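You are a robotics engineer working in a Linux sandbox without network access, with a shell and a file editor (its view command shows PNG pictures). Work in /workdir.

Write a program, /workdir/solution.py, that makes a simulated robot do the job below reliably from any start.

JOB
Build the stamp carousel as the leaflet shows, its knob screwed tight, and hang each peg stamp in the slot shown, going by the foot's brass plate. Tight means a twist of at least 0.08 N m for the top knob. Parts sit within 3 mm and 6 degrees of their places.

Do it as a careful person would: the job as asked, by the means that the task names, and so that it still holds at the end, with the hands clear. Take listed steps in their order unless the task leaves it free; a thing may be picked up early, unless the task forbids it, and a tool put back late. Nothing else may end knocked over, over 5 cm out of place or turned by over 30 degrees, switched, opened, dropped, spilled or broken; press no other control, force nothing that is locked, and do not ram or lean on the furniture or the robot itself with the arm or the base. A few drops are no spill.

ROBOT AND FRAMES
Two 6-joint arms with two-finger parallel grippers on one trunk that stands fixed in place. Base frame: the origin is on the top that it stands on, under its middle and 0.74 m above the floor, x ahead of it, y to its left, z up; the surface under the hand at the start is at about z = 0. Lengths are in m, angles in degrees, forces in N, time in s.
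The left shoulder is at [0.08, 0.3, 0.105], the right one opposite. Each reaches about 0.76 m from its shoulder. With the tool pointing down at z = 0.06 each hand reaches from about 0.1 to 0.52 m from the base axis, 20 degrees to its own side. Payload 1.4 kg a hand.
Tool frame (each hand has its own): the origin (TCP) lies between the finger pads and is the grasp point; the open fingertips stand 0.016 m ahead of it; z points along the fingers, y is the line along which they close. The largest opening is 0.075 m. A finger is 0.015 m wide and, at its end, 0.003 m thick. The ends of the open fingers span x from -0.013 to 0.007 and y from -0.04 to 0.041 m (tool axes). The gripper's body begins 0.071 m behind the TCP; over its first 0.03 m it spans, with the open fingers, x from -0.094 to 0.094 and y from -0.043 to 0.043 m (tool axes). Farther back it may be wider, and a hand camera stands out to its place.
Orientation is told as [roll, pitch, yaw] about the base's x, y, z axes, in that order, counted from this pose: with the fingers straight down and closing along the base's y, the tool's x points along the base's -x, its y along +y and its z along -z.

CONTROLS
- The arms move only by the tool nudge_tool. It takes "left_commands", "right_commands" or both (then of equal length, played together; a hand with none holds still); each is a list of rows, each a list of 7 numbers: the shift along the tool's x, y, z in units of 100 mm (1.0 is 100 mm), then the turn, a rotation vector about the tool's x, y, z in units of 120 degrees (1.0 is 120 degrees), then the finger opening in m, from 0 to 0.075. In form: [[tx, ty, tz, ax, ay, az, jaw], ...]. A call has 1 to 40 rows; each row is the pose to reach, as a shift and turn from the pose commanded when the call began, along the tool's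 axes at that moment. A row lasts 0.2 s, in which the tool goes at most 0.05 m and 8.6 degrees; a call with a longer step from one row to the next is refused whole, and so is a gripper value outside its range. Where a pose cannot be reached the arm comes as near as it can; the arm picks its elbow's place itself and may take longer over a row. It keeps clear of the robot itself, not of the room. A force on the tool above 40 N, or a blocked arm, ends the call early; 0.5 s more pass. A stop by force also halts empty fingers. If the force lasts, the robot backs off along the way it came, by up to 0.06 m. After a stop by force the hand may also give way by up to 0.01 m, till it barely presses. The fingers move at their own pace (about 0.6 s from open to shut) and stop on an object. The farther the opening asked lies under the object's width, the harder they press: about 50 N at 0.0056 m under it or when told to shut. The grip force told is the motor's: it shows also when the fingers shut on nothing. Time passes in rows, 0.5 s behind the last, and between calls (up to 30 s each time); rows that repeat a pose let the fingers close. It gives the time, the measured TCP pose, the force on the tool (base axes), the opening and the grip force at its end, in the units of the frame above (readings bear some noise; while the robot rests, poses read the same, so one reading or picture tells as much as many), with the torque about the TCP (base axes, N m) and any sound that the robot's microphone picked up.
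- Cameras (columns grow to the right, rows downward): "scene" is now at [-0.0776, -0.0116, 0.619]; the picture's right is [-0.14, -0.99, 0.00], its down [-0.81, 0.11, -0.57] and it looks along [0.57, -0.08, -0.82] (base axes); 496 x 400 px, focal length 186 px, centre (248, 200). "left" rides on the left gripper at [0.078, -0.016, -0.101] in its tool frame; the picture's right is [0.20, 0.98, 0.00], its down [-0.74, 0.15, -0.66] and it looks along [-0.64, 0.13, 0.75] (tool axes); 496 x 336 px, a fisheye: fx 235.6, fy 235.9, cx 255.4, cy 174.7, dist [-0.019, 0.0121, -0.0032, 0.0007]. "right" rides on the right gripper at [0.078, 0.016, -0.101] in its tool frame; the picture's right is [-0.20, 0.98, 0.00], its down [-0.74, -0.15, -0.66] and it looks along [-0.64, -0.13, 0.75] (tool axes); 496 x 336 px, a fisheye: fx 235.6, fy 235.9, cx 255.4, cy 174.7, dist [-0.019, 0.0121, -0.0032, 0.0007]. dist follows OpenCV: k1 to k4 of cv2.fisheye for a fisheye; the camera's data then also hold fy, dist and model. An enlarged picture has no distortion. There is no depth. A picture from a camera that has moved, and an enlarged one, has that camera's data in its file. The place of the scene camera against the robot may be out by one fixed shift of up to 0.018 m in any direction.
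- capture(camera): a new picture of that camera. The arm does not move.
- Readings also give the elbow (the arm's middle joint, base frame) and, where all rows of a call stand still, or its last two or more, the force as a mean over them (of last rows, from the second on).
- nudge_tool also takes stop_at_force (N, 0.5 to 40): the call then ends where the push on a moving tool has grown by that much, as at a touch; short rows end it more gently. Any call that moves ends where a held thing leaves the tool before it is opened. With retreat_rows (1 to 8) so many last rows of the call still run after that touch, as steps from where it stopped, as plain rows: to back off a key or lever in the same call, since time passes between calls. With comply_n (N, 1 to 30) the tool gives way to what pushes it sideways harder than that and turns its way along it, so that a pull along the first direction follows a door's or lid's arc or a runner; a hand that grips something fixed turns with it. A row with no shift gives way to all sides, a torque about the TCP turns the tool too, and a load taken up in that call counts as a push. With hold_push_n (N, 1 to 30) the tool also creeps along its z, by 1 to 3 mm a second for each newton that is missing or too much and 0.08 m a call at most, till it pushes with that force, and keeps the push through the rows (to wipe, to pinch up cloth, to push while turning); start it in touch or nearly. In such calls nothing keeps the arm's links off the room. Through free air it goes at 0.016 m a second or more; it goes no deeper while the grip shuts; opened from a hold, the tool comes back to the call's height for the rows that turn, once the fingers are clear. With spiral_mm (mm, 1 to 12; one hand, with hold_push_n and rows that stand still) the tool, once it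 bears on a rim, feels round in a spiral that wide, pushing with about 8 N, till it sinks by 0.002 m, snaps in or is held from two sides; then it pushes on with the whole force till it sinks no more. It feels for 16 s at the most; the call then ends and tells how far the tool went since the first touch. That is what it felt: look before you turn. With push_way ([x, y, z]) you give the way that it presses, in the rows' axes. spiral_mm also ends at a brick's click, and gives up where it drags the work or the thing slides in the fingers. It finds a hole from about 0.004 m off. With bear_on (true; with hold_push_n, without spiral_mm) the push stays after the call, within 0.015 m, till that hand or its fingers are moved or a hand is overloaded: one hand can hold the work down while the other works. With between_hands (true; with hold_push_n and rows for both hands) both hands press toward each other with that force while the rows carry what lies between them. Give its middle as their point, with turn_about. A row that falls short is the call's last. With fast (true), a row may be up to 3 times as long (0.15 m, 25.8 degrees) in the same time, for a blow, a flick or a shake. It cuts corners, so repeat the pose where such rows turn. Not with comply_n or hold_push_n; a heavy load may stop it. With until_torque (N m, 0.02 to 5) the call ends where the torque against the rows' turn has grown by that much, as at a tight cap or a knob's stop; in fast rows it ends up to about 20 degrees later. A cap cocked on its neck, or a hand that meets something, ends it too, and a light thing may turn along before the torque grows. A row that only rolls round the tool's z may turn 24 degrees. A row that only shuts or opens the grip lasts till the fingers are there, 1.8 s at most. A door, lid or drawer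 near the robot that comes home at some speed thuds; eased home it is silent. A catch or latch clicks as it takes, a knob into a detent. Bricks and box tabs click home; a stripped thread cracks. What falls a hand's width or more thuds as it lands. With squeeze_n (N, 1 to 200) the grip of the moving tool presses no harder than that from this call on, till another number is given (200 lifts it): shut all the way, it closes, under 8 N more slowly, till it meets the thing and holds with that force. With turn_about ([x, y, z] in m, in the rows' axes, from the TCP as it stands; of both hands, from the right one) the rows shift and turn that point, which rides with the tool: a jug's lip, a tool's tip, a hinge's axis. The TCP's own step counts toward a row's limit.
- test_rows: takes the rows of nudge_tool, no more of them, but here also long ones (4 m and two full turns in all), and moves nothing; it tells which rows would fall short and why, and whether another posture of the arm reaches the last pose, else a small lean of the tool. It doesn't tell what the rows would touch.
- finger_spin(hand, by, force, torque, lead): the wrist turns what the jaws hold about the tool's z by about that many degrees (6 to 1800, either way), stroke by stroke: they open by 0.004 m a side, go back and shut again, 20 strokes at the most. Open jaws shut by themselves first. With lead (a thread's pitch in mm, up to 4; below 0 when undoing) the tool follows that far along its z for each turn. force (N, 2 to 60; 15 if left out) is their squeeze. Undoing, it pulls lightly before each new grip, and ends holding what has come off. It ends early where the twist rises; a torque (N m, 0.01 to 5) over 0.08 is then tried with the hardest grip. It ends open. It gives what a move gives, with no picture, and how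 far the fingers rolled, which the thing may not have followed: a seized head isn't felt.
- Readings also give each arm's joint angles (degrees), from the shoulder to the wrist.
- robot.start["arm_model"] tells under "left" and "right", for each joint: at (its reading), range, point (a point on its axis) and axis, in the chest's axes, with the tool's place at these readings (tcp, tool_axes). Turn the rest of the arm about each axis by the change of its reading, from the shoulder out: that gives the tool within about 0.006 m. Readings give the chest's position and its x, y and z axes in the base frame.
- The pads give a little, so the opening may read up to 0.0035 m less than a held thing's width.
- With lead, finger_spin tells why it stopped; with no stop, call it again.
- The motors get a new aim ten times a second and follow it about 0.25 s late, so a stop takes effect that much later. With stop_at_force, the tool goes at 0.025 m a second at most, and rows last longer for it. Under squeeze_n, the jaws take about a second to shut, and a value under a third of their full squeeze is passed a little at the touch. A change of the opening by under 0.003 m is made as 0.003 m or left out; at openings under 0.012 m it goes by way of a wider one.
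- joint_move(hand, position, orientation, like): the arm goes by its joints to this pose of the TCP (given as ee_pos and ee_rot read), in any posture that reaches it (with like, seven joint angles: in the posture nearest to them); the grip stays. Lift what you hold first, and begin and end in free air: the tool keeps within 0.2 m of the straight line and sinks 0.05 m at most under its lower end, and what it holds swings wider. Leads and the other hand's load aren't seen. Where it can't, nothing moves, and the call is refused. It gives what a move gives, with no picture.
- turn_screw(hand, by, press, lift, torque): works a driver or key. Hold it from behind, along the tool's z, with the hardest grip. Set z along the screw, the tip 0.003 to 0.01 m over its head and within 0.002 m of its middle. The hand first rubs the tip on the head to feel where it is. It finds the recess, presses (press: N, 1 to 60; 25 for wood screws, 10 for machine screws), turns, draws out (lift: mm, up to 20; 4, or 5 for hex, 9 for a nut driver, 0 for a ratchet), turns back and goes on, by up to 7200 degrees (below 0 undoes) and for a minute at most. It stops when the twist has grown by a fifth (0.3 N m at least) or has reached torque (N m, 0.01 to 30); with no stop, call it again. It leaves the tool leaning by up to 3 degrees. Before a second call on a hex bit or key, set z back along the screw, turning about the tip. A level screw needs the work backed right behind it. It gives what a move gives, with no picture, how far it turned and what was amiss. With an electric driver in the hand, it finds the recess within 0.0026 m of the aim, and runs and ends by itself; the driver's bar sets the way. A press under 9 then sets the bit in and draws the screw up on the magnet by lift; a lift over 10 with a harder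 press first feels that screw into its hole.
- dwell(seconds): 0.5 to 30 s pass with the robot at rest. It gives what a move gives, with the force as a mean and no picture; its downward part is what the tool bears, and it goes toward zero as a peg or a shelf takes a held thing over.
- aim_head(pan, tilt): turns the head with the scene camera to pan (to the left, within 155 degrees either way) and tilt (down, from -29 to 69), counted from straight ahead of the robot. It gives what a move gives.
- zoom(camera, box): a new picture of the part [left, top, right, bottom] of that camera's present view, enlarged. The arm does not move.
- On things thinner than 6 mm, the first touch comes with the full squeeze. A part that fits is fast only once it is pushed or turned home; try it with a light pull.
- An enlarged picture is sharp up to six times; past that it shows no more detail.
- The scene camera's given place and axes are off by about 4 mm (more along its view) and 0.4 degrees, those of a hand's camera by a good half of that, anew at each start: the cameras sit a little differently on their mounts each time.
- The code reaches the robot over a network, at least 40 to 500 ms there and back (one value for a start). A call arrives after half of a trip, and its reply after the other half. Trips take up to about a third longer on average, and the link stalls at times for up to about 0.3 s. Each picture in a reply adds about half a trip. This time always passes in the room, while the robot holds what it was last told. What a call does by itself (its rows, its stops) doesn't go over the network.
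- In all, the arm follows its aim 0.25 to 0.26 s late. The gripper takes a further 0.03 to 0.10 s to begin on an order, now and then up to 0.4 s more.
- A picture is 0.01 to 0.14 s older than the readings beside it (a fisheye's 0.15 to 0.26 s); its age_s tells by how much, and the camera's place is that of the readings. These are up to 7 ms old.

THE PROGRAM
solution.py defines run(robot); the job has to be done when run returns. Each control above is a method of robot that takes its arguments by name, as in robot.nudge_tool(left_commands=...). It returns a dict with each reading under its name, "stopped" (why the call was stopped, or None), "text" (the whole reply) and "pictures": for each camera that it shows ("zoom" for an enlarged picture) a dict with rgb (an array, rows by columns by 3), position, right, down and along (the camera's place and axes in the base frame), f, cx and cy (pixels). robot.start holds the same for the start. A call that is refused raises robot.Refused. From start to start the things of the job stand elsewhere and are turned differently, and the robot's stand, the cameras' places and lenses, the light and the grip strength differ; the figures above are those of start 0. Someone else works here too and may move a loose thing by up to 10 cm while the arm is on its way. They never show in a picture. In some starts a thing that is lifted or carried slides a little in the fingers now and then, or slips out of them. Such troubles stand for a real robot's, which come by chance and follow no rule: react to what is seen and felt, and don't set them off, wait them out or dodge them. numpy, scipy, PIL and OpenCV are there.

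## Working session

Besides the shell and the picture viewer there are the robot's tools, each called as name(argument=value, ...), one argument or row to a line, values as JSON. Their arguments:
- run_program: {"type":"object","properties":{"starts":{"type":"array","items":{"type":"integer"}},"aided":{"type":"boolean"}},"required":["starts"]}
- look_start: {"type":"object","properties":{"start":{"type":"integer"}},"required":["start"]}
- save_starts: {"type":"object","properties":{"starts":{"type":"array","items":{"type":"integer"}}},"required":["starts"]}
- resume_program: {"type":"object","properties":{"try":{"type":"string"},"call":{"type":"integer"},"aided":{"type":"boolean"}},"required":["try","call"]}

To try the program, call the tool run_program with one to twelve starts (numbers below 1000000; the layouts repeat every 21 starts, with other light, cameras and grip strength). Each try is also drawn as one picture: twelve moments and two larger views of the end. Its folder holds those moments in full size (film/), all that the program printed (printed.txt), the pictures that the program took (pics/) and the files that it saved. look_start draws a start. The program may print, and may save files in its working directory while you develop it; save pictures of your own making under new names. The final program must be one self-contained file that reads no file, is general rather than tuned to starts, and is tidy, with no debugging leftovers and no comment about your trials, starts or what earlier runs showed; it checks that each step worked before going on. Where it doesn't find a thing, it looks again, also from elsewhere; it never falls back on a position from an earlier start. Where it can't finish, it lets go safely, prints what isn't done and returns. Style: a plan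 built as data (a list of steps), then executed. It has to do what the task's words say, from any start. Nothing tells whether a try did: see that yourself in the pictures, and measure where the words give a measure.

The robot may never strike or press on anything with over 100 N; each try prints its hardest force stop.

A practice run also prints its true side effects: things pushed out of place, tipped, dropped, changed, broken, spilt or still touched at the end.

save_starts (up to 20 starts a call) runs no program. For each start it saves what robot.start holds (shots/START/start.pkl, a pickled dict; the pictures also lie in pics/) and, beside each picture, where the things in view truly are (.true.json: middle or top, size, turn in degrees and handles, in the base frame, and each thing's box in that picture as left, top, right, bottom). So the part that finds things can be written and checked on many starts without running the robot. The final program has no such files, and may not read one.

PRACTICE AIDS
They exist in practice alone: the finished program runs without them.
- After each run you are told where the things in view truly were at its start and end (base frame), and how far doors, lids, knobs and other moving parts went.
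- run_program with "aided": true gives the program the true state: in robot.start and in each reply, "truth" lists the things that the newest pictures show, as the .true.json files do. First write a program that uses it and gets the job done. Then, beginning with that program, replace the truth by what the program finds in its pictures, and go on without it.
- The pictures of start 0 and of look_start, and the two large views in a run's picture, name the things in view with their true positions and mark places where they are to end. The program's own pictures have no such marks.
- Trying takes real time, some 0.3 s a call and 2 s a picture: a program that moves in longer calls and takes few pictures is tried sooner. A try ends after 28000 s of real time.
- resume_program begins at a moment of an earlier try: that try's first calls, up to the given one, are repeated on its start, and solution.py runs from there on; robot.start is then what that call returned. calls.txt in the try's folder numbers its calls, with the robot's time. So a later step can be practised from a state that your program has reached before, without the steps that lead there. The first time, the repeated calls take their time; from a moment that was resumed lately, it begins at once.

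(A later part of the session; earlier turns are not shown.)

View /workdir/runs/043_start102/film.png

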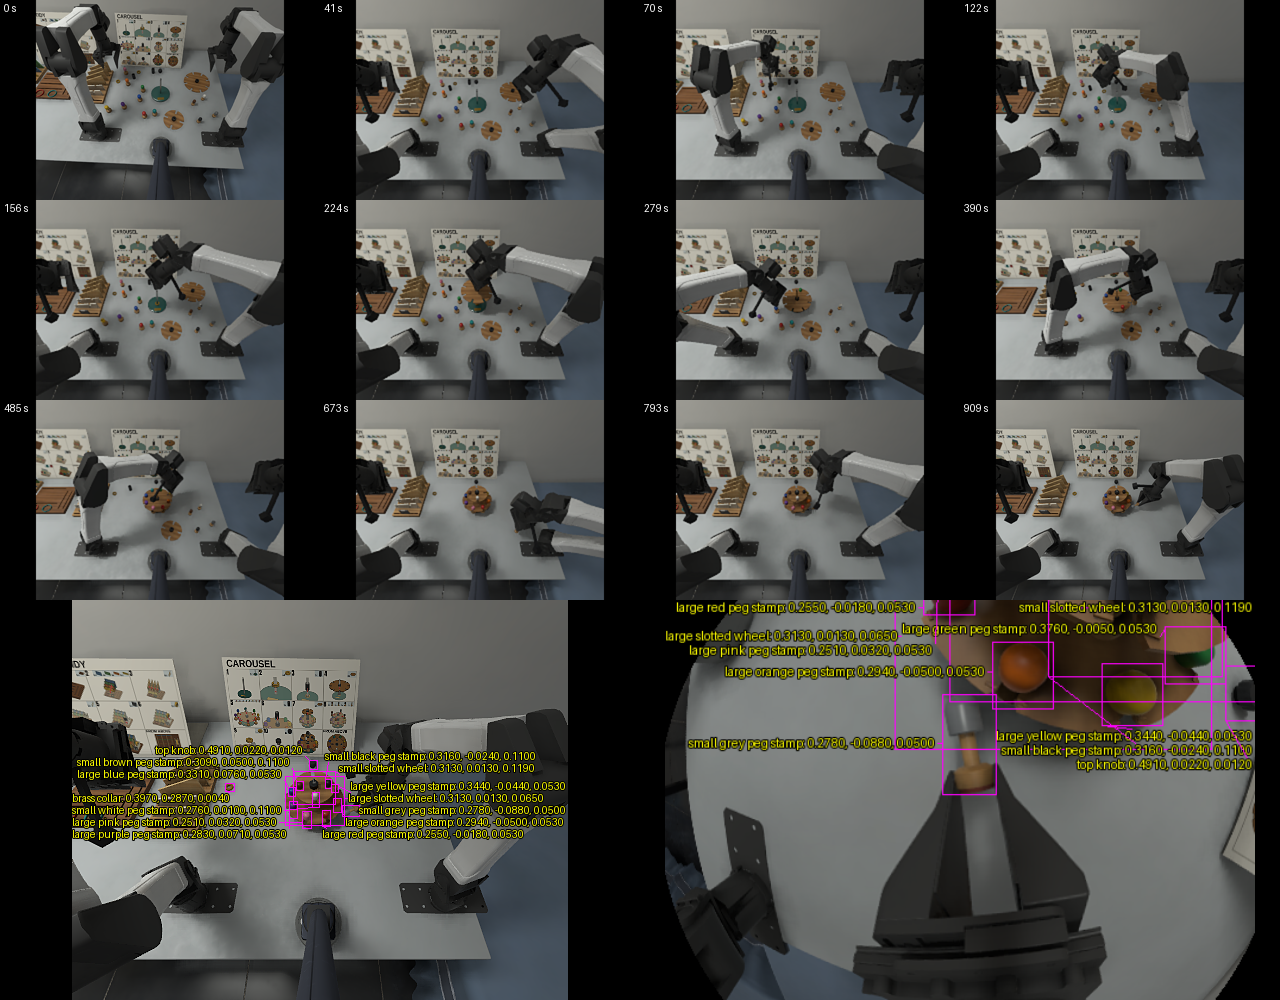

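```bash
cd /workdir && cat src/m_work.py
```

```text
# ---------------------------------------------------------------- handling the parts

SQUEEZE = 25
SLOT_LIFT, THREAD_PITCH, KNOB_PRESSED = 6.5 * MM, 1 * MM, SPINDLE_TOP - 7.5 * MM
# The twist at which a stroke of the knob ends, well over the 0.08 N m that count as tight.
TWIST = 0.15
# Doubt (mm, degrees) of a part's place in the fingers, and of a stamp's in its slot.
HELD, HUNG = (0.9, 0.4, 0.9, 0.8, 1.5, 0.8), (1.2, 1.2, 0.3, 1.5, 1.5, 0)


class Worker(Looker):
    """Takes and fits the parts. Each way of fitting has a second half that tells how the part sits, as `peer` does."""

    # -- taking and putting down

    def reach_round(self, part, grip, spin, opening):
        """Puts the open fingers round a part where it rests or is held out. Tells whether the part is there."""
        world, arm = self.world, grip.arm

        def goal(up):
            return grip.tool(world.pose(part), spin).shifted(up * (world.pose(part).axis if part.held else UP))

        height = 0.03 if part.mounted else grip.hover if part.loose else HOVER
        self.hover(arm, goal(height), opening)
        arm.way_back = [goal(height)]
        self.glide(arm, goal(height - 0.006), goal(0.016))
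        seen = self.peer(arm, part, world.pose(part)(part.middle * UP), 0.075)
        if part.loose and not seen:
            world.lose(part)
        if not part.known or seen is False:
            return False
        self.glide(arm, goal(0), pace=0.008)
        self.settle(arm, goal(0), 1.2 * MM)
        if part.kind == 'collar' and part.loose and grip.from_above:
            self.glide(arm, goal(-3 * MM), pace=0.003)
        return True

    def shut_on(self, part, grip):
        self.set_jaw(grip.arm, 0.0, squeeze_n=SQUEEZE)
        if abs(grip.arm.opening - grip.width + 1 * MM) > 3 * MM:
            if part.loose:
                self.world.lose(part)
            raise Trouble(f'{part.name} is not in the fingers')
        grip.arm.held_width = grip.arm.opening

    def grasp(self, part, grip, spin, opening):
        """Closes the fingers on a part, which centres it between them."""
        if not self.reach_round(part, grip, spin, opening):
            raise Trouble(f'{part.name} is not under the hand')
        self.shut_on(part, grip)
        held = grip.arm.pose.inverse() @ self.world.pose(part) @ Pose(grip.pivot * UP)
        centred = Pose(held.p * [1, 0, 1], turn_onto(held.axis, held.axis * ([0, 1, 0] if grip.by_ends else [1, 0, 1])) @ held.R)
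        self.world.put(part, grip.arm, centred @ Pose(-grip.pivot * UP), HELD, grip.pivot)

    def take(self, part, pick):
        """Takes a part off the table."""
        arm = pick.grip.arm
        self.grasp(part, pick.grip, pick.spin, pick.grip.wide)
        lifts = [0.003 * UP, pick.way_out + 0.003 * UP] * int(pick.way_out.any()) + [pick.way_out + HOVER * UP]
        arm.way_back = [arm.pose.shifted(lifts[-1])]
        self.glide(arm, *[arm.pose.shifted(lift) for lift in lifts])

    def grip_on(self, part):
        """The grip in which a part is held."""
        return Grip(part.parent, part, self.world.local(part).inverse(), part.parent.opening + 1 * MM)

    def grip_at(self, part, seat):
        """The easiest grip and turn for a part that is on its seat."""
        choice = choose_turn(seat, [grip_from_above(arm, part, tilt * DEG) for arm in self.arms for tilt in seat.tilts])
        if not choice:
            raise Trouble(f'{part.name} is out of reach')
        return choice

    def watch_hold(self, part, point, sure):
        """Measures how the part sits in the fingers, and what lies round the point. Unless `sure`, an unclear sight will do."""
        world, arm = self.world, part.parent
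        world.unsettle(part, 0.6, 0.05, 0.6, 0.2, 1, 0.2)
        if part.keyed:
            world.measure(world.capture(arm.name))
        seen = self.peer(arm, part, point)
        if seen or seen is None and not sure:
            return True
        world.unsettle(part, 4, 0.3, 4, 1, 10, 1)
        world.measure(world.capture(arm.name))
        return bool(self.peer(arm, part, point))

    def check_hold(self, part, point, sure=True):
        if not self.watch_hold(part, point, sure):
            raise Trouble(f'{part.name} is not seen in the fingers')

    def goal(self, part, parent, place, turn):
        """The tool's pose that brings the held part to a place on the parent."""
        return self.world.pose(parent) @ place @ Pose(R=rot_z(turn)) @ self.world.local(part).inverse()

    def let_go(self, grip, rise):
        """Opens the fingers and lifts the hand."""
        self.set_jaw(grip.arm, grip.ajar)
        grip.arm.way_back = [grip.arm.pose.shifted(rise * UP)]
        self.back_out(grip.arm)

    def nudge_foot(self, amount):
        """Notes that a touch may have moved the foot by so many millimetres and degrees."""
        self.world.unsettle(self.world.foot, amount, amount, 0, 0, 0, amount)

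    def off_seat(self, part, seat):
        return norm(self.world.local(part)(part.pivot * UP) - seat.home(part.pivot * UP))

    def put_down(self, part, seat, grip, turn):
        """Sets a part on the table."""
        world, arm = self.world, grip.arm

        def goal(up):
            return self.goal(part, None, seat.home.shifted(up * UP), turn)

        self.travel(arm, goal(FLIGHT_FLOOR))
        self.look(arm)
        self.watch_hold(part, world.pose(part)(part.middle * UP), True)
        arm.way_back = [goal(FLIGHT_FLOOR)]
        self.glide(arm, goal(0.01))
        self.glide(arm, goal(-2 * MM), pace=0.004)
        world.lay(part, seat.home @ Pose(R=rot_z(turn)), 2, 3)
        self.let_go(grip, grip.hover)
        self.look(arm)

    def pass_over(self, part, seat):
        """Passes a part that was picked up toppled to the other hand. Tells whether there was a way to."""
        world, held = self.world, self.grip_on(part)
        choice = OtherHand(world, part, seat).choose(held)
        if choice:
            pose, grip, spin = choice
            self.park(grip.arm)
            self.travel(held.arm, held.tool(pose, 0))
            self.watch_hold(part, world.pose(part)(part.middle * UP), True)
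            world.unsettle(part, 1.5, 1.5, 1.5, 1, 1, 1)
            self.grasp(part, grip, spin, grip.wide)
            world.unsettle(part, 1, 0, 1, 1, 2, 1)
            self.set_jaw(held.arm, held.ajar)
            self.back_out(grip.arm)
            self.park(held.arm)
        return bool(choice)

    def push_carousel(self, part):
        """Slides the carousel, with shut fingers, off a part that lies under its rim. Tells whether there was a way to."""
        world = self.world
        push = choose_push(world, part)
        if push:
            arm, tool, way = push
            beside, over = tool.shifted(-STAND_OFF * way), tool.shifted(HOVER * UP - STAND_OFF * way)
            self.hover(arm, over, 1 * MM)
            arm.way_back = [beside, over]
            self.glide(arm, beside)
            try:
                behind = self.glide(arm, tool.shifted(0.7 * PUSH * way), pace=0.003)
                self.glide(arm, tool.shifted((PUSH + min(behind, 0.015)) * way), pace=0.003)
            finally:
                world.foot.rest = world.foot.rest.shifted(max(0, way @ (arm.pose.p - tool.p)) * way)
                self.nudge_foot(4)
            self.back_out(arm)
            self.survey()
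        return bool(push)

    # -- the spindle

    def bring_to_spindle(self, part, turn):
        """Brings a part just over the spindle's top."""
        self.travel(part.parent, self.goal(part, self.world.foot, Pose((SPINDLE_TOP + 0.016) * UP), turn))
        self.look(part.parent)
        self.check_hold(part, self.world.pose(self.world.foot)((SPINDLE_TOP + 0.004) * UP))
        self.glide(part.parent, self.goal(part, self.world.foot, Pose((SPINDLE_TOP + 0.005) * UP), turn))

    def lower_on_spindle(self, part, turn, start, end, slack, pace):
        """Lines a part up with the spindle at one height and lowers it toward another, till it lags by less than `slack`."""
        world, arm = self.world, part.parent

        def goal(height):
            return self.goal(part, world.foot, Pose(height * UP), turn)

        for _ in range(4):
            arm.way_back = [goal(SPINDLE_TOP + 0.016)]
            self.nudge_foot(0.2)
            self.check_hold(part, world.pose(world.foot)((start + 0.004) * UP), sure=False)
            self.settle(arm, goal(start), vec(0.6, 0.6, 2) * MM)
            if self.glide(arm, goal(end), pace=pace) < slack:
                return
            self.glide(arm, goal(start))
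        raise Trouble(f'{part.name} does not go onto the spindle')

    def thread(self, part, seat, grip, turn):
        """Slides a collar, sleeve or wheel down the spindle."""
        world, arm, lowest = self.world, grip.arm, seat.lowest(grip)
        self.bring_to_spindle(part, turn)
        stages = np.maximum(SPINDLE_TOP + vec(5, -7, -22) * MM, lowest)
        for start, end in zip(stages, stages[1:]):
            self.lower_on_spindle(part, turn, start, end, 3 * MM, 0.004)
        bottom = self.goal(part, world.foot, Pose(lowest * UP), turn)
        if lowest < stages[-1] - 4 * MM and self.glide(arm, bottom, pace=0.008) > 6 * MM:
            raise Trouble(f'{part.name} sticks on the spindle')
        self.nudge_foot(0.6)
        world.put(part, world.foot, seat.home, (0.5, 0.5, 1, 0.5, 0.5, 3) if part.keyed else (0.3, 0.3, 1, 0.3, 0.3, 0))
        self.let_go(grip, max(0.02, SPINDLE_TOP + 0.03 - arm.pose.p[2]))

    def confirm_threaded(self, part, seat, arm):
        self.world.measure(self.world.capture(arm.name))
        seen = self.peer(arm, part, self.world.pose(part)(part.middle * UP))
        return seen and bool(self.world.local(part).p[2] < seat.height + 2.8 * MM)

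    # -- the slots

    def check_slot(self, part, seat, sure):
        self.world.unsettle(seat.parent, 0.1, 0.1, 0, 0.2, 0.2, 0.3)
        self.check_hold(part, self.world.pose(part)((seat.neck - 0.006) * UP), sure)

    def hang(self, part, seat, grip, turn):
        """Slides a stamp into its slot and lets it down on its head."""
        arm, mouth = grip.arm, seat.rim + 3 * MM

        def goal(out, up=SLOT_LIFT):
            return self.goal(part, seat.parent, seat.at(out, up), turn)

        self.travel(arm, goal(seat.entry, HOVER))
        self.look(arm)
        self.check_slot(part, seat, sure=True)
        arm.way_back = [goal(seat.entry, HOVER)]
        self.glide(arm, goal(seat.entry, HOVER - 0.006), goal(seat.entry), goal(mouth))
        for _ in range(4):
            arm.way_back = [goal(seat.entry), goal(seat.entry, HOVER)]
            self.check_slot(part, seat, sure=False)
            self.settle(arm, goal(mouth), vec(2, 0.55, 2.5) * MM, seat.axes)
            if self.glide(arm, goal(seat.rim - 8 * MM), pace=0.004) < 3 * MM:
                return self.lodge(part, seat, grip, turn)
            self.glide(arm, goal(mouth))
        raise Trouble(f'{part.name} does not go into its slot')

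    def lodge(self, part, seat, grip, turn):
        """Takes a stamp to the end of its slot, turns the wheel square to the foot with it, and leaves it hanging."""
        world, arm, wheel = self.world, grip.arm, seat.parent

        def goal(out, up=4.5 * MM):
            return self.goal(part, wheel, seat.at(out, up), turn)

        arm.way_back = [goal(seat.entry, SLOT_LIFT), goal(seat.entry, HOVER)]
        for beyond in vec(4.5, 8.5, 12.5) * MM:
            self.glide(arm, goal(-beyond), pace=0.004)
            end = (arm.pose.p - goal(0).p) @ seat.axes[:, 0]
            if end + beyond > 2.3 * MM:
                break
        if end > 6 * MM:
            raise Trouble(f'{part.name} sticks in its slot')
        wheel.rest = Pose(R=rot_z(-np.clip(azimuth(world.local(wheel).R[:, 0]), -4 * DEG, 4 * DEG))) @ wheel.rest
        self.glide(arm, goal(end, 0.3 * MM), pace=0.003)
        self.nudge_foot(0.4)
        world.unsettle(wheel, 0.2, 0.2, 0, 0.8, 0.8, 1.5)
        world.put(part, wheel, seat.home, HUNG, seat.neck)
        self.let_go(grip, HOVER)

    def confirm_hung(self, part, seat, arm):
        """Looks how the stamp hangs, and takes it to the slot's end if it hangs short of that."""
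        world = self.world
        sighting = world.zoom(arm.name, world.pose(part)(seat.neck * UP), 0.085)
        seen = world.measure(sighting).get(part.name)
        for out in vec(5, 10, 15) * MM:
            if not seen:
                with world.supposing():
                    world.put(part, seat.parent, seat.at(out, 0), HUNG, seat.neck)
                    tally, pose = world.fit_alone(sighting, part)
                if tally.likeness > 0.66 and tally.found > 15:
                    world.put(part, seat.parent, pose, HUNG, seat.neck)
                    seen = True
        if not seen or self.off_seat(part, seat) < 2 * MM:
            return seen
        grip, turn = self.grip_at(part, seat)
        self.grasp(part, grip, turn, grip.ajar)
        self.glide(grip.arm, grip.arm.pose.shifted(4 * MM * UP), pace=0.003)
        self.lodge(part, seat, grip, 0.0)
        return None

    # -- the knob

    def twist(self, grip, pose, turn, by, pace=0.012):
        """Turns the gripped knob clockwise. Tells whether the twist rose to its limit."""
        aims = self.aims_along(grip.arm, [grip.arc(pose, turn, turn - by)], pace)
        stopped = self.play(grip.arm, aims, until_torque=TWIST)
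        if stopped and 'torque' not in stopped:
            raise Trouble(stopped)
        return bool(stopped)

    def sunk(self, part, depth=2.3 * MM):
        """Whether the held knob has sunk this far over the stud's tip."""
        return part.held and self.world.pose(part).p[2] < SPINDLE_TOP - depth

    def sink_knob(self, part, turn):
        """Turns the knob to and fro under a light push, till a stroke forward leaves it well sunk."""
        world = self.world
        for aside in [0 * UP] + [2 * MM * level(angle) for angle in SPINS[::9]]:
            grip, axis = self.grip_on(part), world.pose(world.foot).shifted(KNOB_PRESSED * UP + aside)
            if aside.any():
                self.follow(grip.arm, [grip.arc(axis, turn - STROKE, turn)], pace=0.012)
            self.twist(grip, axis, turn, STROKE)
            self.nudge_foot(0.3)
            self.check_hold(part, world.pose(part).p, sure=False)
            if self.sunk(part):
                return
        raise Trouble('the knob does not sink onto the stud')

    def start_knob(self, part, seat, grip, turn):
        """Starts the knob on its thread. One that may have caught is let go in any case: it would lift the carousel."""
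        world = self.world
        self.bring_to_spindle(part, turn)
        self.lower_on_spindle(part, turn, SPINDLE_TOP + 4 * MM, KNOB_PRESSED, 7 * MM, 0.002)
        self.check_hold(part, world.pose(part).p, sure=False)
        if not self.sunk(part, 0.8 * MM) or norm((world.pose(part).p - world.pose(world.foot).p)[:2]) > 6 * MM:
            raise Trouble('the knob has missed the stud')
        grip.arm.way_back.insert(0, grip.arm.pose)
        try:
            self.sink_knob(part, turn)
        finally:
            if self.sunk(part):
                world.put(part, world.foot, Pose(world.pose(part).p[2] * UP), (0.2, 0.2, 1, 0, 0, 0))
                self.let_go(grip, 0.03)

    def tighten(self, part, seat, arm):
        """Screws the knob down stroke by stroke, till it is on its seat and a second, slow stroke meets the twist too."""
        world, stops, snug = self.world, 0, False
        grip, turn = self.grip_at(part, seat)
        if not self.reach_round(part, grip, turn, grip.wide):
            return False
        for count in range(45):
            self.shut_on(part, grip)
            push = 4 * MM if world.local(part).p[2] > SPINDLE_TOP - 4.2 * MM else 1 * MM
            stopped = self.twist(grip, world.pose(part).shifted(-push * UP), turn, *((20 * DEG, 0.003) if snug else (STROKE,)))
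            self.nudge_foot(1.5 if stopped else 0.3)
            if stopped and snug:
                self.let_go(grip, 0.03)
                return True
            self.set_jaw(grip.arm, grip.wide)
            self.follow(grip.arm, [grip.arc(world.pose(part), grip.spin_on(world.pose(part)), turn)])
            if not stopped and not snug:
                part.rest = part.rest.shifted(-THREAD_PITCH * STROKE / (2 * np.pi) * UP)
            if stopped or count % 3 == 2:
                world.unsettle(part, 0, 0, 0.7, 0, 0, 0)
                if self.peer(grip.arm, part, world.pose(part).p) is False:
                    return False
            snug, stops = stopped and self.off_seat(part, seat) < 2.7 * MM, stops + stopped
            if stops > 4:
                break
        raise Trouble('the knob does not come tight on its seat')
```

```bash
cd /workdir && cat src/n_plan.py src/k_moves.py
```

```text
# ---------------------------------------------------------------- the plan

# The ways of fitting a part: its kind of seat, the skill that fits it, and the skill that finishes and confirms it.
THREADING = SpindleSeat, Worker.thread, Worker.confirm_threaded
HANGING = SlotSeat, Worker.hang, Worker.confirm_hung
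SCREWING = StudSeat, Worker.start_knob, Worker.tighten


class Job:
    """Any one of these parts is to go to a seat."""

    def __init__(self, name, choices, way, *place):
        self.name, self.choices, self.place = name, choices, place
        self.seat_kind, self.fit, self.finish = way
        self.part, self.looks, self.misses, self.done = None, 0, 0, False

    def seat(self, world, part):
        return self.seat_kind(world, part, *self.place)


def make_plan():
    """The leaflet's steps in their order. The jobs within one step may go in any order."""
    collars, sleeves = ('collar1', 'collar2'), ('sleeve1', 'sleeve2')
    return [
        [Job('the lower collar', collars, THREADING, 12 * MM)],
        [Job('the lower sleeve', sleeves, THREADING, 20 * MM)],
        [Job('the large wheel', ['lwheel'], THREADING, 56 * MM)],
        [Job(f'the large {colour} stamp', [colour], HANGING, 'lwheel', slot) for slot, colour in enumerate(LARGE)],
        [Job('the upper sleeve', sleeves, THREADING, 74 * MM)],
        [Job('the small wheel', ['swheel'], THREADING, 110 * MM)],
        [Job(f'the small {colour} stamp', [colour], HANGING, 'swheel', slot) for slot, colour in enumerate(SMALL)],
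        [Job('the upper collar', collars, THREADING, 128 * MM)],
        [Job('the knob', ['knob'], SCREWING, 136 * MM)],
    ]


class Builder(Worker):
    """Carries out the plan."""
    ATTEMPTS = 12

    def part_for(self, job):
        """The job's part: the one on its seat or in a hand, else the one on the table that is nearest to the foot."""
        if job.part and job.part.mounted and job.part.known:
            return job.part
        parts = [part for part in map(self.world.parts.get, job.choices) if part.known and not part.mounted]
        if not parts or not self.world.foot.known:
            raise Trouble('a part is not found')
        return min(parts, key=lambda part: (not part.held, self.from_foot(part)))

    def from_foot(self, part):
        return norm(self.world.pose(part).p - self.world.pose(self.world.foot).p)

    def in_order(self, jobs):
        """The jobs that are not done, one by one: next is that whose part is nearest to the foot, of those whose seat is free."""
        def rank(job):
            try:
                part = self.part_for(job)
            except Trouble:
                return 2, 0
            return bool(job.seat(self.world, part).blockers()), self.from_foot(part)

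        waiting = [job for job in jobs if not job.done]
        while waiting:
            yield waiting.pop(waiting.index(min(waiting, key=rank)))

    def spare_seats(self, part):
        """Places on the table for a part, each with its arm. It stays the way up that it is; a lying one is laid across."""
        world, pose = self.world, self.world.pose(part)
        slope = -pose.axis @ part.parent.pose.axis if part.held else pose.axis[2]
        rest = Pose() if slope > 0.7 else on_its_side(part) if slope > -0.75 else on_its_head(part)
        for arm in [part.parent] if part.held else sorted(self.arms, key=lambda arm: norm(arm.shoulder - pose.p)):
            for place in spare_places(world, part, arm):
                for across in vec(80, -80)[:1 + (abs(rest.axis[2]) < 0.5)] * DEG:
                    yield arm, TableSeat(Space(world, [part]), Pose(place, rot_z(azimuth(place - arm.shoulder) + across)) @ rest)

    def move_to_spare(self, part):
        """Moves a part, or puts a held one down, to a roomy place. Tells whether there was a way to."""
        if part.loose:
            self.examine(part)
        for arm, seat in list(self.spare_seats(part)):
            if not part.held:
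                pick = choose_pick(self.world, part, seat, [arm])
                if not pick:
                    continue
                self.take(part, pick)
            choice = choose_turn(seat, [self.grip_on(part)])
            if choice:
                self.put_down(part, seat, *choice)
                return True
        return False

    def set_aside(self, part):
        """Gets a part out of the way. Where the fingers find no room round it, the carousel or a neighbour makes way."""
        if not self.move_to_spare(part):
            covered = self.world.parts['lwheel'].mounted and not part.perched and self.from_foot(part) < 0.125
            if part.loose and not (covered and self.push_carousel(part)):
                for neighbour in Space(self.world, [part]).neighbours([self.world.pose(part)], skin_points(part), 0.03):
                    if self.move_to_spare(neighbour):
                        break
            raise Trouble(f'there is no way to set {part.name} aside')

    def clear_away(self, but=None):
        """Sets aside what is in a hand or has fallen onto a disc."""
        for part in sorted(self.world.parts.values(), key=lambda part: not part.held):
            if part is not but and (part.held or part.perched):
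                self.set_aside(part)

    def make_room(self, plan):
        """Goes through the plan in thought, and sets aside the parts that the growing carousel would shut in."""
        world, shut_in = self.world, []
        self.clear_away()
        with world.supposing():
            for job in (job for step in plan for job in self.in_order(step)):
                part = self.part_for(job)
                seat = job.seat(world, part)
                if world.parts['lwheel'].mounted and self.from_foot(part) < 0.18:
                    pick = choose_pick(world, part, seat, self.arms)
                    if not pick or pick.crowding > 8:
                        shut_in.append(part)
                world.put(part, seat.parent, seat.home, np.zeros(6))
        for part in shut_in:
            self.set_aside(part)

    def pick_for(self, job, part):
        """The easiest way to take a part for its seat. Either end of a toppled collar or sleeve may become the upper one."""
        world, seat, pose = self.world, job.seat(self.world, part), self.world.pose(part)
        if upright(pose):
            return choose_pick(world, part, seat, self.arms)
        picks = {}
        for way_up in [pose, pose @ on_its_head(part)][:1 + part.reversible]:
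            world.lay(part, way_up, 2, 3)
            picks[way_up] = choose_pick(world, part, OtherHand(world, part, seat), self.arms)
        way_up = min(picks, key=lambda way_up: picks[way_up].cost if picks[way_up] else np.inf)
        world.lay(part, way_up, 2, 3)
        return picks[way_up]

    def fetch(self, job, part):
        """Frees the job's seat and takes its part."""
        world = self.world
        while job.seat(world, part).blockers():
            self.set_aside(job.seat(world, part).blockers()[0])
        if part.name == 'lwheel':
            self.square_hole(part)
        self.examine(part)
        pick = self.pick_for(job, part)
        if not pick:
            self.set_aside(part)
            raise Trouble(f'{part.name} was hard to reach')
        self.take(part, pick)

    def grip_for(self, part, seat):
        """The grip and turn in which a held part goes to its seat, or None. One held across changes hands first, as a rule."""
        grip = self.grip_on(part)
        choice = choose_turn(seat, [grip]) if grip.from_above or part.kind == 'collar' and grip.tilt < 80 * DEG else None
        if not choice and not grip.from_above and self.pass_over(part, seat):
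            choice = choose_turn(seat, [self.grip_on(part)])
        return choice

    def mount(self, job, part):
        """Brings the job's part to its seat. Returns the arm that did it."""
        if part.held and job.misses >= 2:
            self.set_aside(part)
            part.last_place = self.world.pose(part).p
        if not part.held:
            job.misses = 0
            self.fetch(job, part)
        seat = job.seat(self.world, part)
        choice = not seat.blockers() and self.grip_for(part, seat)
        if not choice:
            self.set_aside(part)
            raise Trouble(f'{part.name} needs another grip')
        job.part, job.looks, job.misses = part, 0, job.misses + 1
        self.world.bound_for = {part: seat}
        job.fit(self, part, seat, *choice)
        return choice[0].arm

    def revisit(self, job, part):
        """Brings a hand over a part that is on its seat. Returns that arm."""
        seat = job.seat(self.world, part)
        grip, turn = self.grip_at(part, seat)
        self.hover(grip.arm, grip.tool(seat.over, turn), grip.ajar)
        return grip.arm

    def note_landing(self, part, seat):
        """Counts a fallen part as mounted if it has landed on its seat, or in its slot."""
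        place = self.world.pose(seat.parent).inverse() @ self.world.pose(part)
        nearest = min(seat.landings(part), key=lambda landing: norm(landing.p - place.p))
        if upright(place) and norm(nearest.p - place.p) < 4 * MM and nearest.p[2] < seat.home.p[2] + 1 * MM:
            self.world.put(part, seat.parent, nearest, (1.5, 1.5, 1, 1.5, 1.5, 3 * part.keyed), part.middle)

    def attempt(self, job):
        """Fits the job's part and makes sure of it. A part that went home by feel, and that two looks do not refute, counts."""
        world, part = self.world, self.part_for(job)
        self.clear_away(but=part)
        if part.perched and part is job.part:
            self.note_landing(part, job.seat(world, part))
        arm = self.revisit(job, part) if part.mounted else self.mount(job, part)
        seat = job.seat(world, part)
        seen, job.looks = job.finish(self, part, seat, arm), job.looks + 1
        if seen is False:
            if not part.keyed:
                self.seek_fallen(part)
            raise Trouble(f'{part.name} is not seen on its seat')
        if seen is None and job.looks < 2:
            raise Trouble(f'{part.name} needs a second look')
        job.done = True

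    def seek_fallen(self, part):
        """Looks on the table for a part that was not seen on its seat. If it is not there, the seat has to be looked at again."""
        place = part.parent, self.world.local(part), HUNG, part.pivot
        self.world.lose(part)
        try:
            self.recover()
        finally:
            if not part.known:
                self.world.put(part, *place)

    def recover(self):
        """Brings the hands into free air and apart, and looks for missing parts."""
        for arm in self.arms:
            self.back_out(arm)
        if self.world.unknown():
            self.survey()
        elif not any(map(self.parked, self.arms)):
            self.park_both()

    def persist(self, name, action, *arguments):
        """Tries an action till it works or the attempts are used up, shunning the poses at which it went wrong."""
        self.steady = set()
        for arm in self.arms:
            arm.target, arm.mishaps = None, []
        for attempt in range(self.ATTEMPTS):
            try:
                if attempt:
                    self.recover()
                return action(*arguments)
            except Trouble as trouble:
                print(f'{name}: {trouble}')
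                for arm in self.arms:
                    arm.target, arm.mishaps = None, arm.mishaps + [arm.target] * bool(arm.target)

    def inspect(self, jobs):
        """Looks at the carousel from the head, and reopens the jobs whose stamps seem to have left their seats."""
        world = self.world
        self.park_both()
        seen = world.measure(world.zoom('scene', world.pose(world.foot)(SPINDLE_TOP / 2 * UP), 0.22))
        for job in jobs:
            if job.done and job.seat_kind is SlotSeat:
                job.done = seen.get(job.part.name) is not False and self.off_seat(job.part, job.seat(world, job.part)) < 2.5 * MM

    def complete(self, jobs):
        """Works through the jobs, inspects them and mends what is amiss. Tells whether all are done."""
        for job in self.in_order(jobs):
            self.persist(job.name, self.attempt, job)
        if len(jobs) > 1:
            self.persist('the inspection', self.inspect, jobs)
            for job in self.in_order(jobs):
                self.persist(job.name, self.attempt, job)
        return all(job.done for job in jobs)

    def wind_up(self):
        self.recover()
        try:
            self.clear_away()
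        finally:
            self.park_both()

    def build(self, plan):
        jobs = [job for step in plan for job in step]
        self.persist('finding the parts', self.get_ready)
        self.persist('making room', self.make_room, plan)
        for step in plan + [jobs]:
            if not self.complete(step):
                break
        self.persist('clearing the hands', self.wind_up)
        undone = [job.name for job in jobs if not job.done]
        print('Not done: ' + ', '.join(undone) if undone else 'The carousel is built.')


def run(robot):
    Builder(World(robot)).build(make_plan())
# ---------------------------------------------------------------- moving

SETTLED = np.repeat([1.5 * MM, 0.6 * DEG], 3)


def row(command, aim, jaw):
    twist = command.twist_to(aim)
    return [float(v) for v in (*(twist[:3] @ command.R / 0.1), *(twist[3:] @ command.R / (120 * DEG)), jaw)]


class Mover:
    """Moves the arms by their true poses."""

    def __init__(self, world):
        self.world, self.arms = world, list(world.arms.values())

    def load(self, arm):
        return next((part for part in self.world.parts.values() if part.held and part.parent is arm), None)

    def other(self, arm):
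        return self.arms[arm is self.arms[0]]

    def bulk(self, arm, opening=0):
        """Balls for a hand as it is now, with its load, or opened farther."""
        part = self.load(arm)
        return hand_balls(arm, max(arm.opening, opening), part and (part, self.world.local(part)))

    def play(self, arm, aims, **options):
        """Plays aims, poses as the robot should come to read them, as rows. Returns why it was stopped, if it was."""
        before, commands = arm.reading, [aim.nudged(-arm.droop) for aim in aims]
        rows = [row(arm.command, command, arm.jaw) for command in commands]
        reply = self.world.call('nudge_tool', **{arm.name + '_commands': rows}, **options)
        stopped = reply['stopped'] or ('the arm fell short of a pose' if 'out of reach' in reply['text'] else None)
        arm.command = arm.reading.nudged(-arm.droop) if stopped else commands[-1]
        gone = before.twist_to(arm.reading)
        self.world.belief.fade(arm.name + ' play', 0.95 * np.exp(-norm(gone[:3]) / 0.1 - norm(gone[3:]) / (30 * DEG)), PLAY)
        part = self.load(arm)
        if part and stopped:
            self.world.call('dwell', seconds=1.0)
        if part and arm.opening < arm.held_width - 5 * MM:
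            self.world.lose(part)
            arm.way_back = [arm.pose.shifted(HOVER * UP)]
            raise Trouble(f'{part.name} has slipped out of the fingers')
        return stopped

    def aims_along(self, arm, legs, pace):
        """Aims that take the tool along legs (lists of true poses), pausing after each. `pace` is a row's length."""
        aims, q, lag, turn_pace = [arm.aim], arm.joints, arm.lag, 7.5 * DEG * min(1, pace / 0.012)
        for leg in legs:
            joints = [arm.joints_for(pose) for pose in leg]
            if min(joint_margin(angles) for angles in joints) < -0.5 * DEG:
                raise Trouble('a pose is out of reach')
            if abs(joints[-1][0] - q[0]) > 0.04 * DEG:
                lag = -np.sign(joints[-1][0] - q[0]) * BACKLASH
            poses = aims[-1:] + [arm.chain(angles + vec(arm.lag - lag, 0, 0, 0, 0, 0))[0] for angles in joints]
            steps = [a.twist_to(b) for a, b in zip(poses, poses[1:])]
            total = np.r_[0, np.cumsum([max(norm(step[:3]) / pace, norm(step[3:]) / turn_pace, 1e-6) for step in steps])]
            for at in np.linspace(0, total[-1], int(np.ceil(total[-1])) + 1)[1:]:
                k = min(np.searchsorted(total, at), len(steps)) - 1
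                aims.append(poses[k].nudged(steps[k] * (at - total[k]) / (total[k + 1] - total[k])))
            aims.append(aims[-1])
            q = joints[-1]
        return aims[1:] + aims[-1:]

    def follow(self, arm, legs, pace=0.03, free=False):
        """Takes the tool along legs and learns how far it rests from its command; in `free` air a large miss counts in full."""
        aims = self.aims_along(arm, legs, pace)
        for first in range(0, len(aims), 40):
            stopped = self.play(arm, aims[first:first + 40])
            if stopped:
                raise Trouble(stopped)
        miss = arm.aim.twist_to(arm.reading)
        if norm(miss[:3]) > 12 * MM and arm.force > 12:
            arm.way_back = arm.way_back or [arm.pose.shifted(HOVER * UP)]
            raise Trouble('the hand has met something')
        arm.droop += 0.45 * miss.clip(-SETTLED, SETTLED) + free * (miss - miss.clip(-1.5 * SETTLED, 1.5 * SETTLED))

    def glide(self, arm, *goals, pace=0.012):
        """Straight moves from goal to goal. Returns how far the tool stays behind the last."""
        stops = [arm.pose, *goals]
        way = unit(stops[-1].p - stops[-2].p)
        self.follow(arm, [line(a, b) for a, b in zip(stops, stops[1:])], pace)
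        return way @ (goals[-1].p - arm.pose.p)

    def settle(self, arm, goal, within, axes=np.eye(3)):
        """Corrects the tool till it is within these distances of the goal along these axes."""
        for _ in range(3):
            miss = arm.pose.twist_to(goal)
            if np.all(np.abs(miss[:3] @ axes) < within) and norm(miss[3:]) < 1.2 * DEG:
                break
            self.glide(arm, goal, pace=0.006)

    def set_jaw(self, arm, opening, **options):
        arm.jaw = opening
        self.play(arm, [arm.aim] * 3, **options)

    def way_to(self, arm, goal, opening=0):
        """The legs of a way to a pose that is clear of all things, or None."""
        balls, loaded, other, detour = self.bulk(arm, opening), bool(self.load(arm)), self.other(arm), self.parking(arm)
        space = Space(self.world, balls=placed(self.bulk(other), other.pose))
        legs = route(space, arm, arm.pose, goal, balls, loaded)
        if legs is None:
            halves = [route(space, arm, start, end, balls, loaded) for start, end in ((arm.pose, detour), (detour, goal))]
            legs = None if None in halves else halves[0] + halves[1]
        return legs

    def travel(self, arm, goal, opening=0):
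        arm.target, legs = goal, self.way_to(arm, goal, opening)
        if legs is None:
            raise Trouble('there is no clear way')
        arm.jaw, arm.way_back = opening or arm.jaw, []
        if legs:
            self.follow(arm, legs, free=True)

    def back_out(self, arm):
        """Leaves a tight place by the way that was noted for it, first letting go of what is not to be carried."""
        if arm.jaw == 0 and not self.load(arm):
            self.set_jaw(arm, min(arm.opening + 0.01, OPEN))
        way, arm.way_back = arm.way_back, []
        joints = [raised(arm, pose.shifted(-1 * MM * UP), pose.p[2]) for pose in way]
        way = [arm.pose_at(q) for q in joints if q is not None]
        if way:
            self.glide(arm, *way, pace=0.008)

    def parking(self, arm):
        """Where a hand waits: out at its side, but with a load well over the table."""
        place = vec(0.28, 0.23, 0.15) if self.load(arm) else vec(0.22, 0.36, 0.25)
        return Pose(place * [1, arm.side, 1], tool_axes(10 * DEG * arm.side, 35 * DEG))

    def parked(self, arm):
        return norm(arm.pose.p - self.parking(arm).p) < 0.02

    def park(self, arm):
        """Takes a hand to where it waits. The other one goes first if it is in the way."""
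        if not self.parked(arm):
            if self.way_to(arm, self.parking(arm)) is None:
                self.travel(self.other(arm), self.parking(self.other(arm)))
            self.travel(arm, self.parking(arm))

    def park_both(self):
        for arm in sorted(self.arms, key=lambda arm: (len(arm.mishaps), abs(arm.pose.p[1]))):
            self.park(arm)
```

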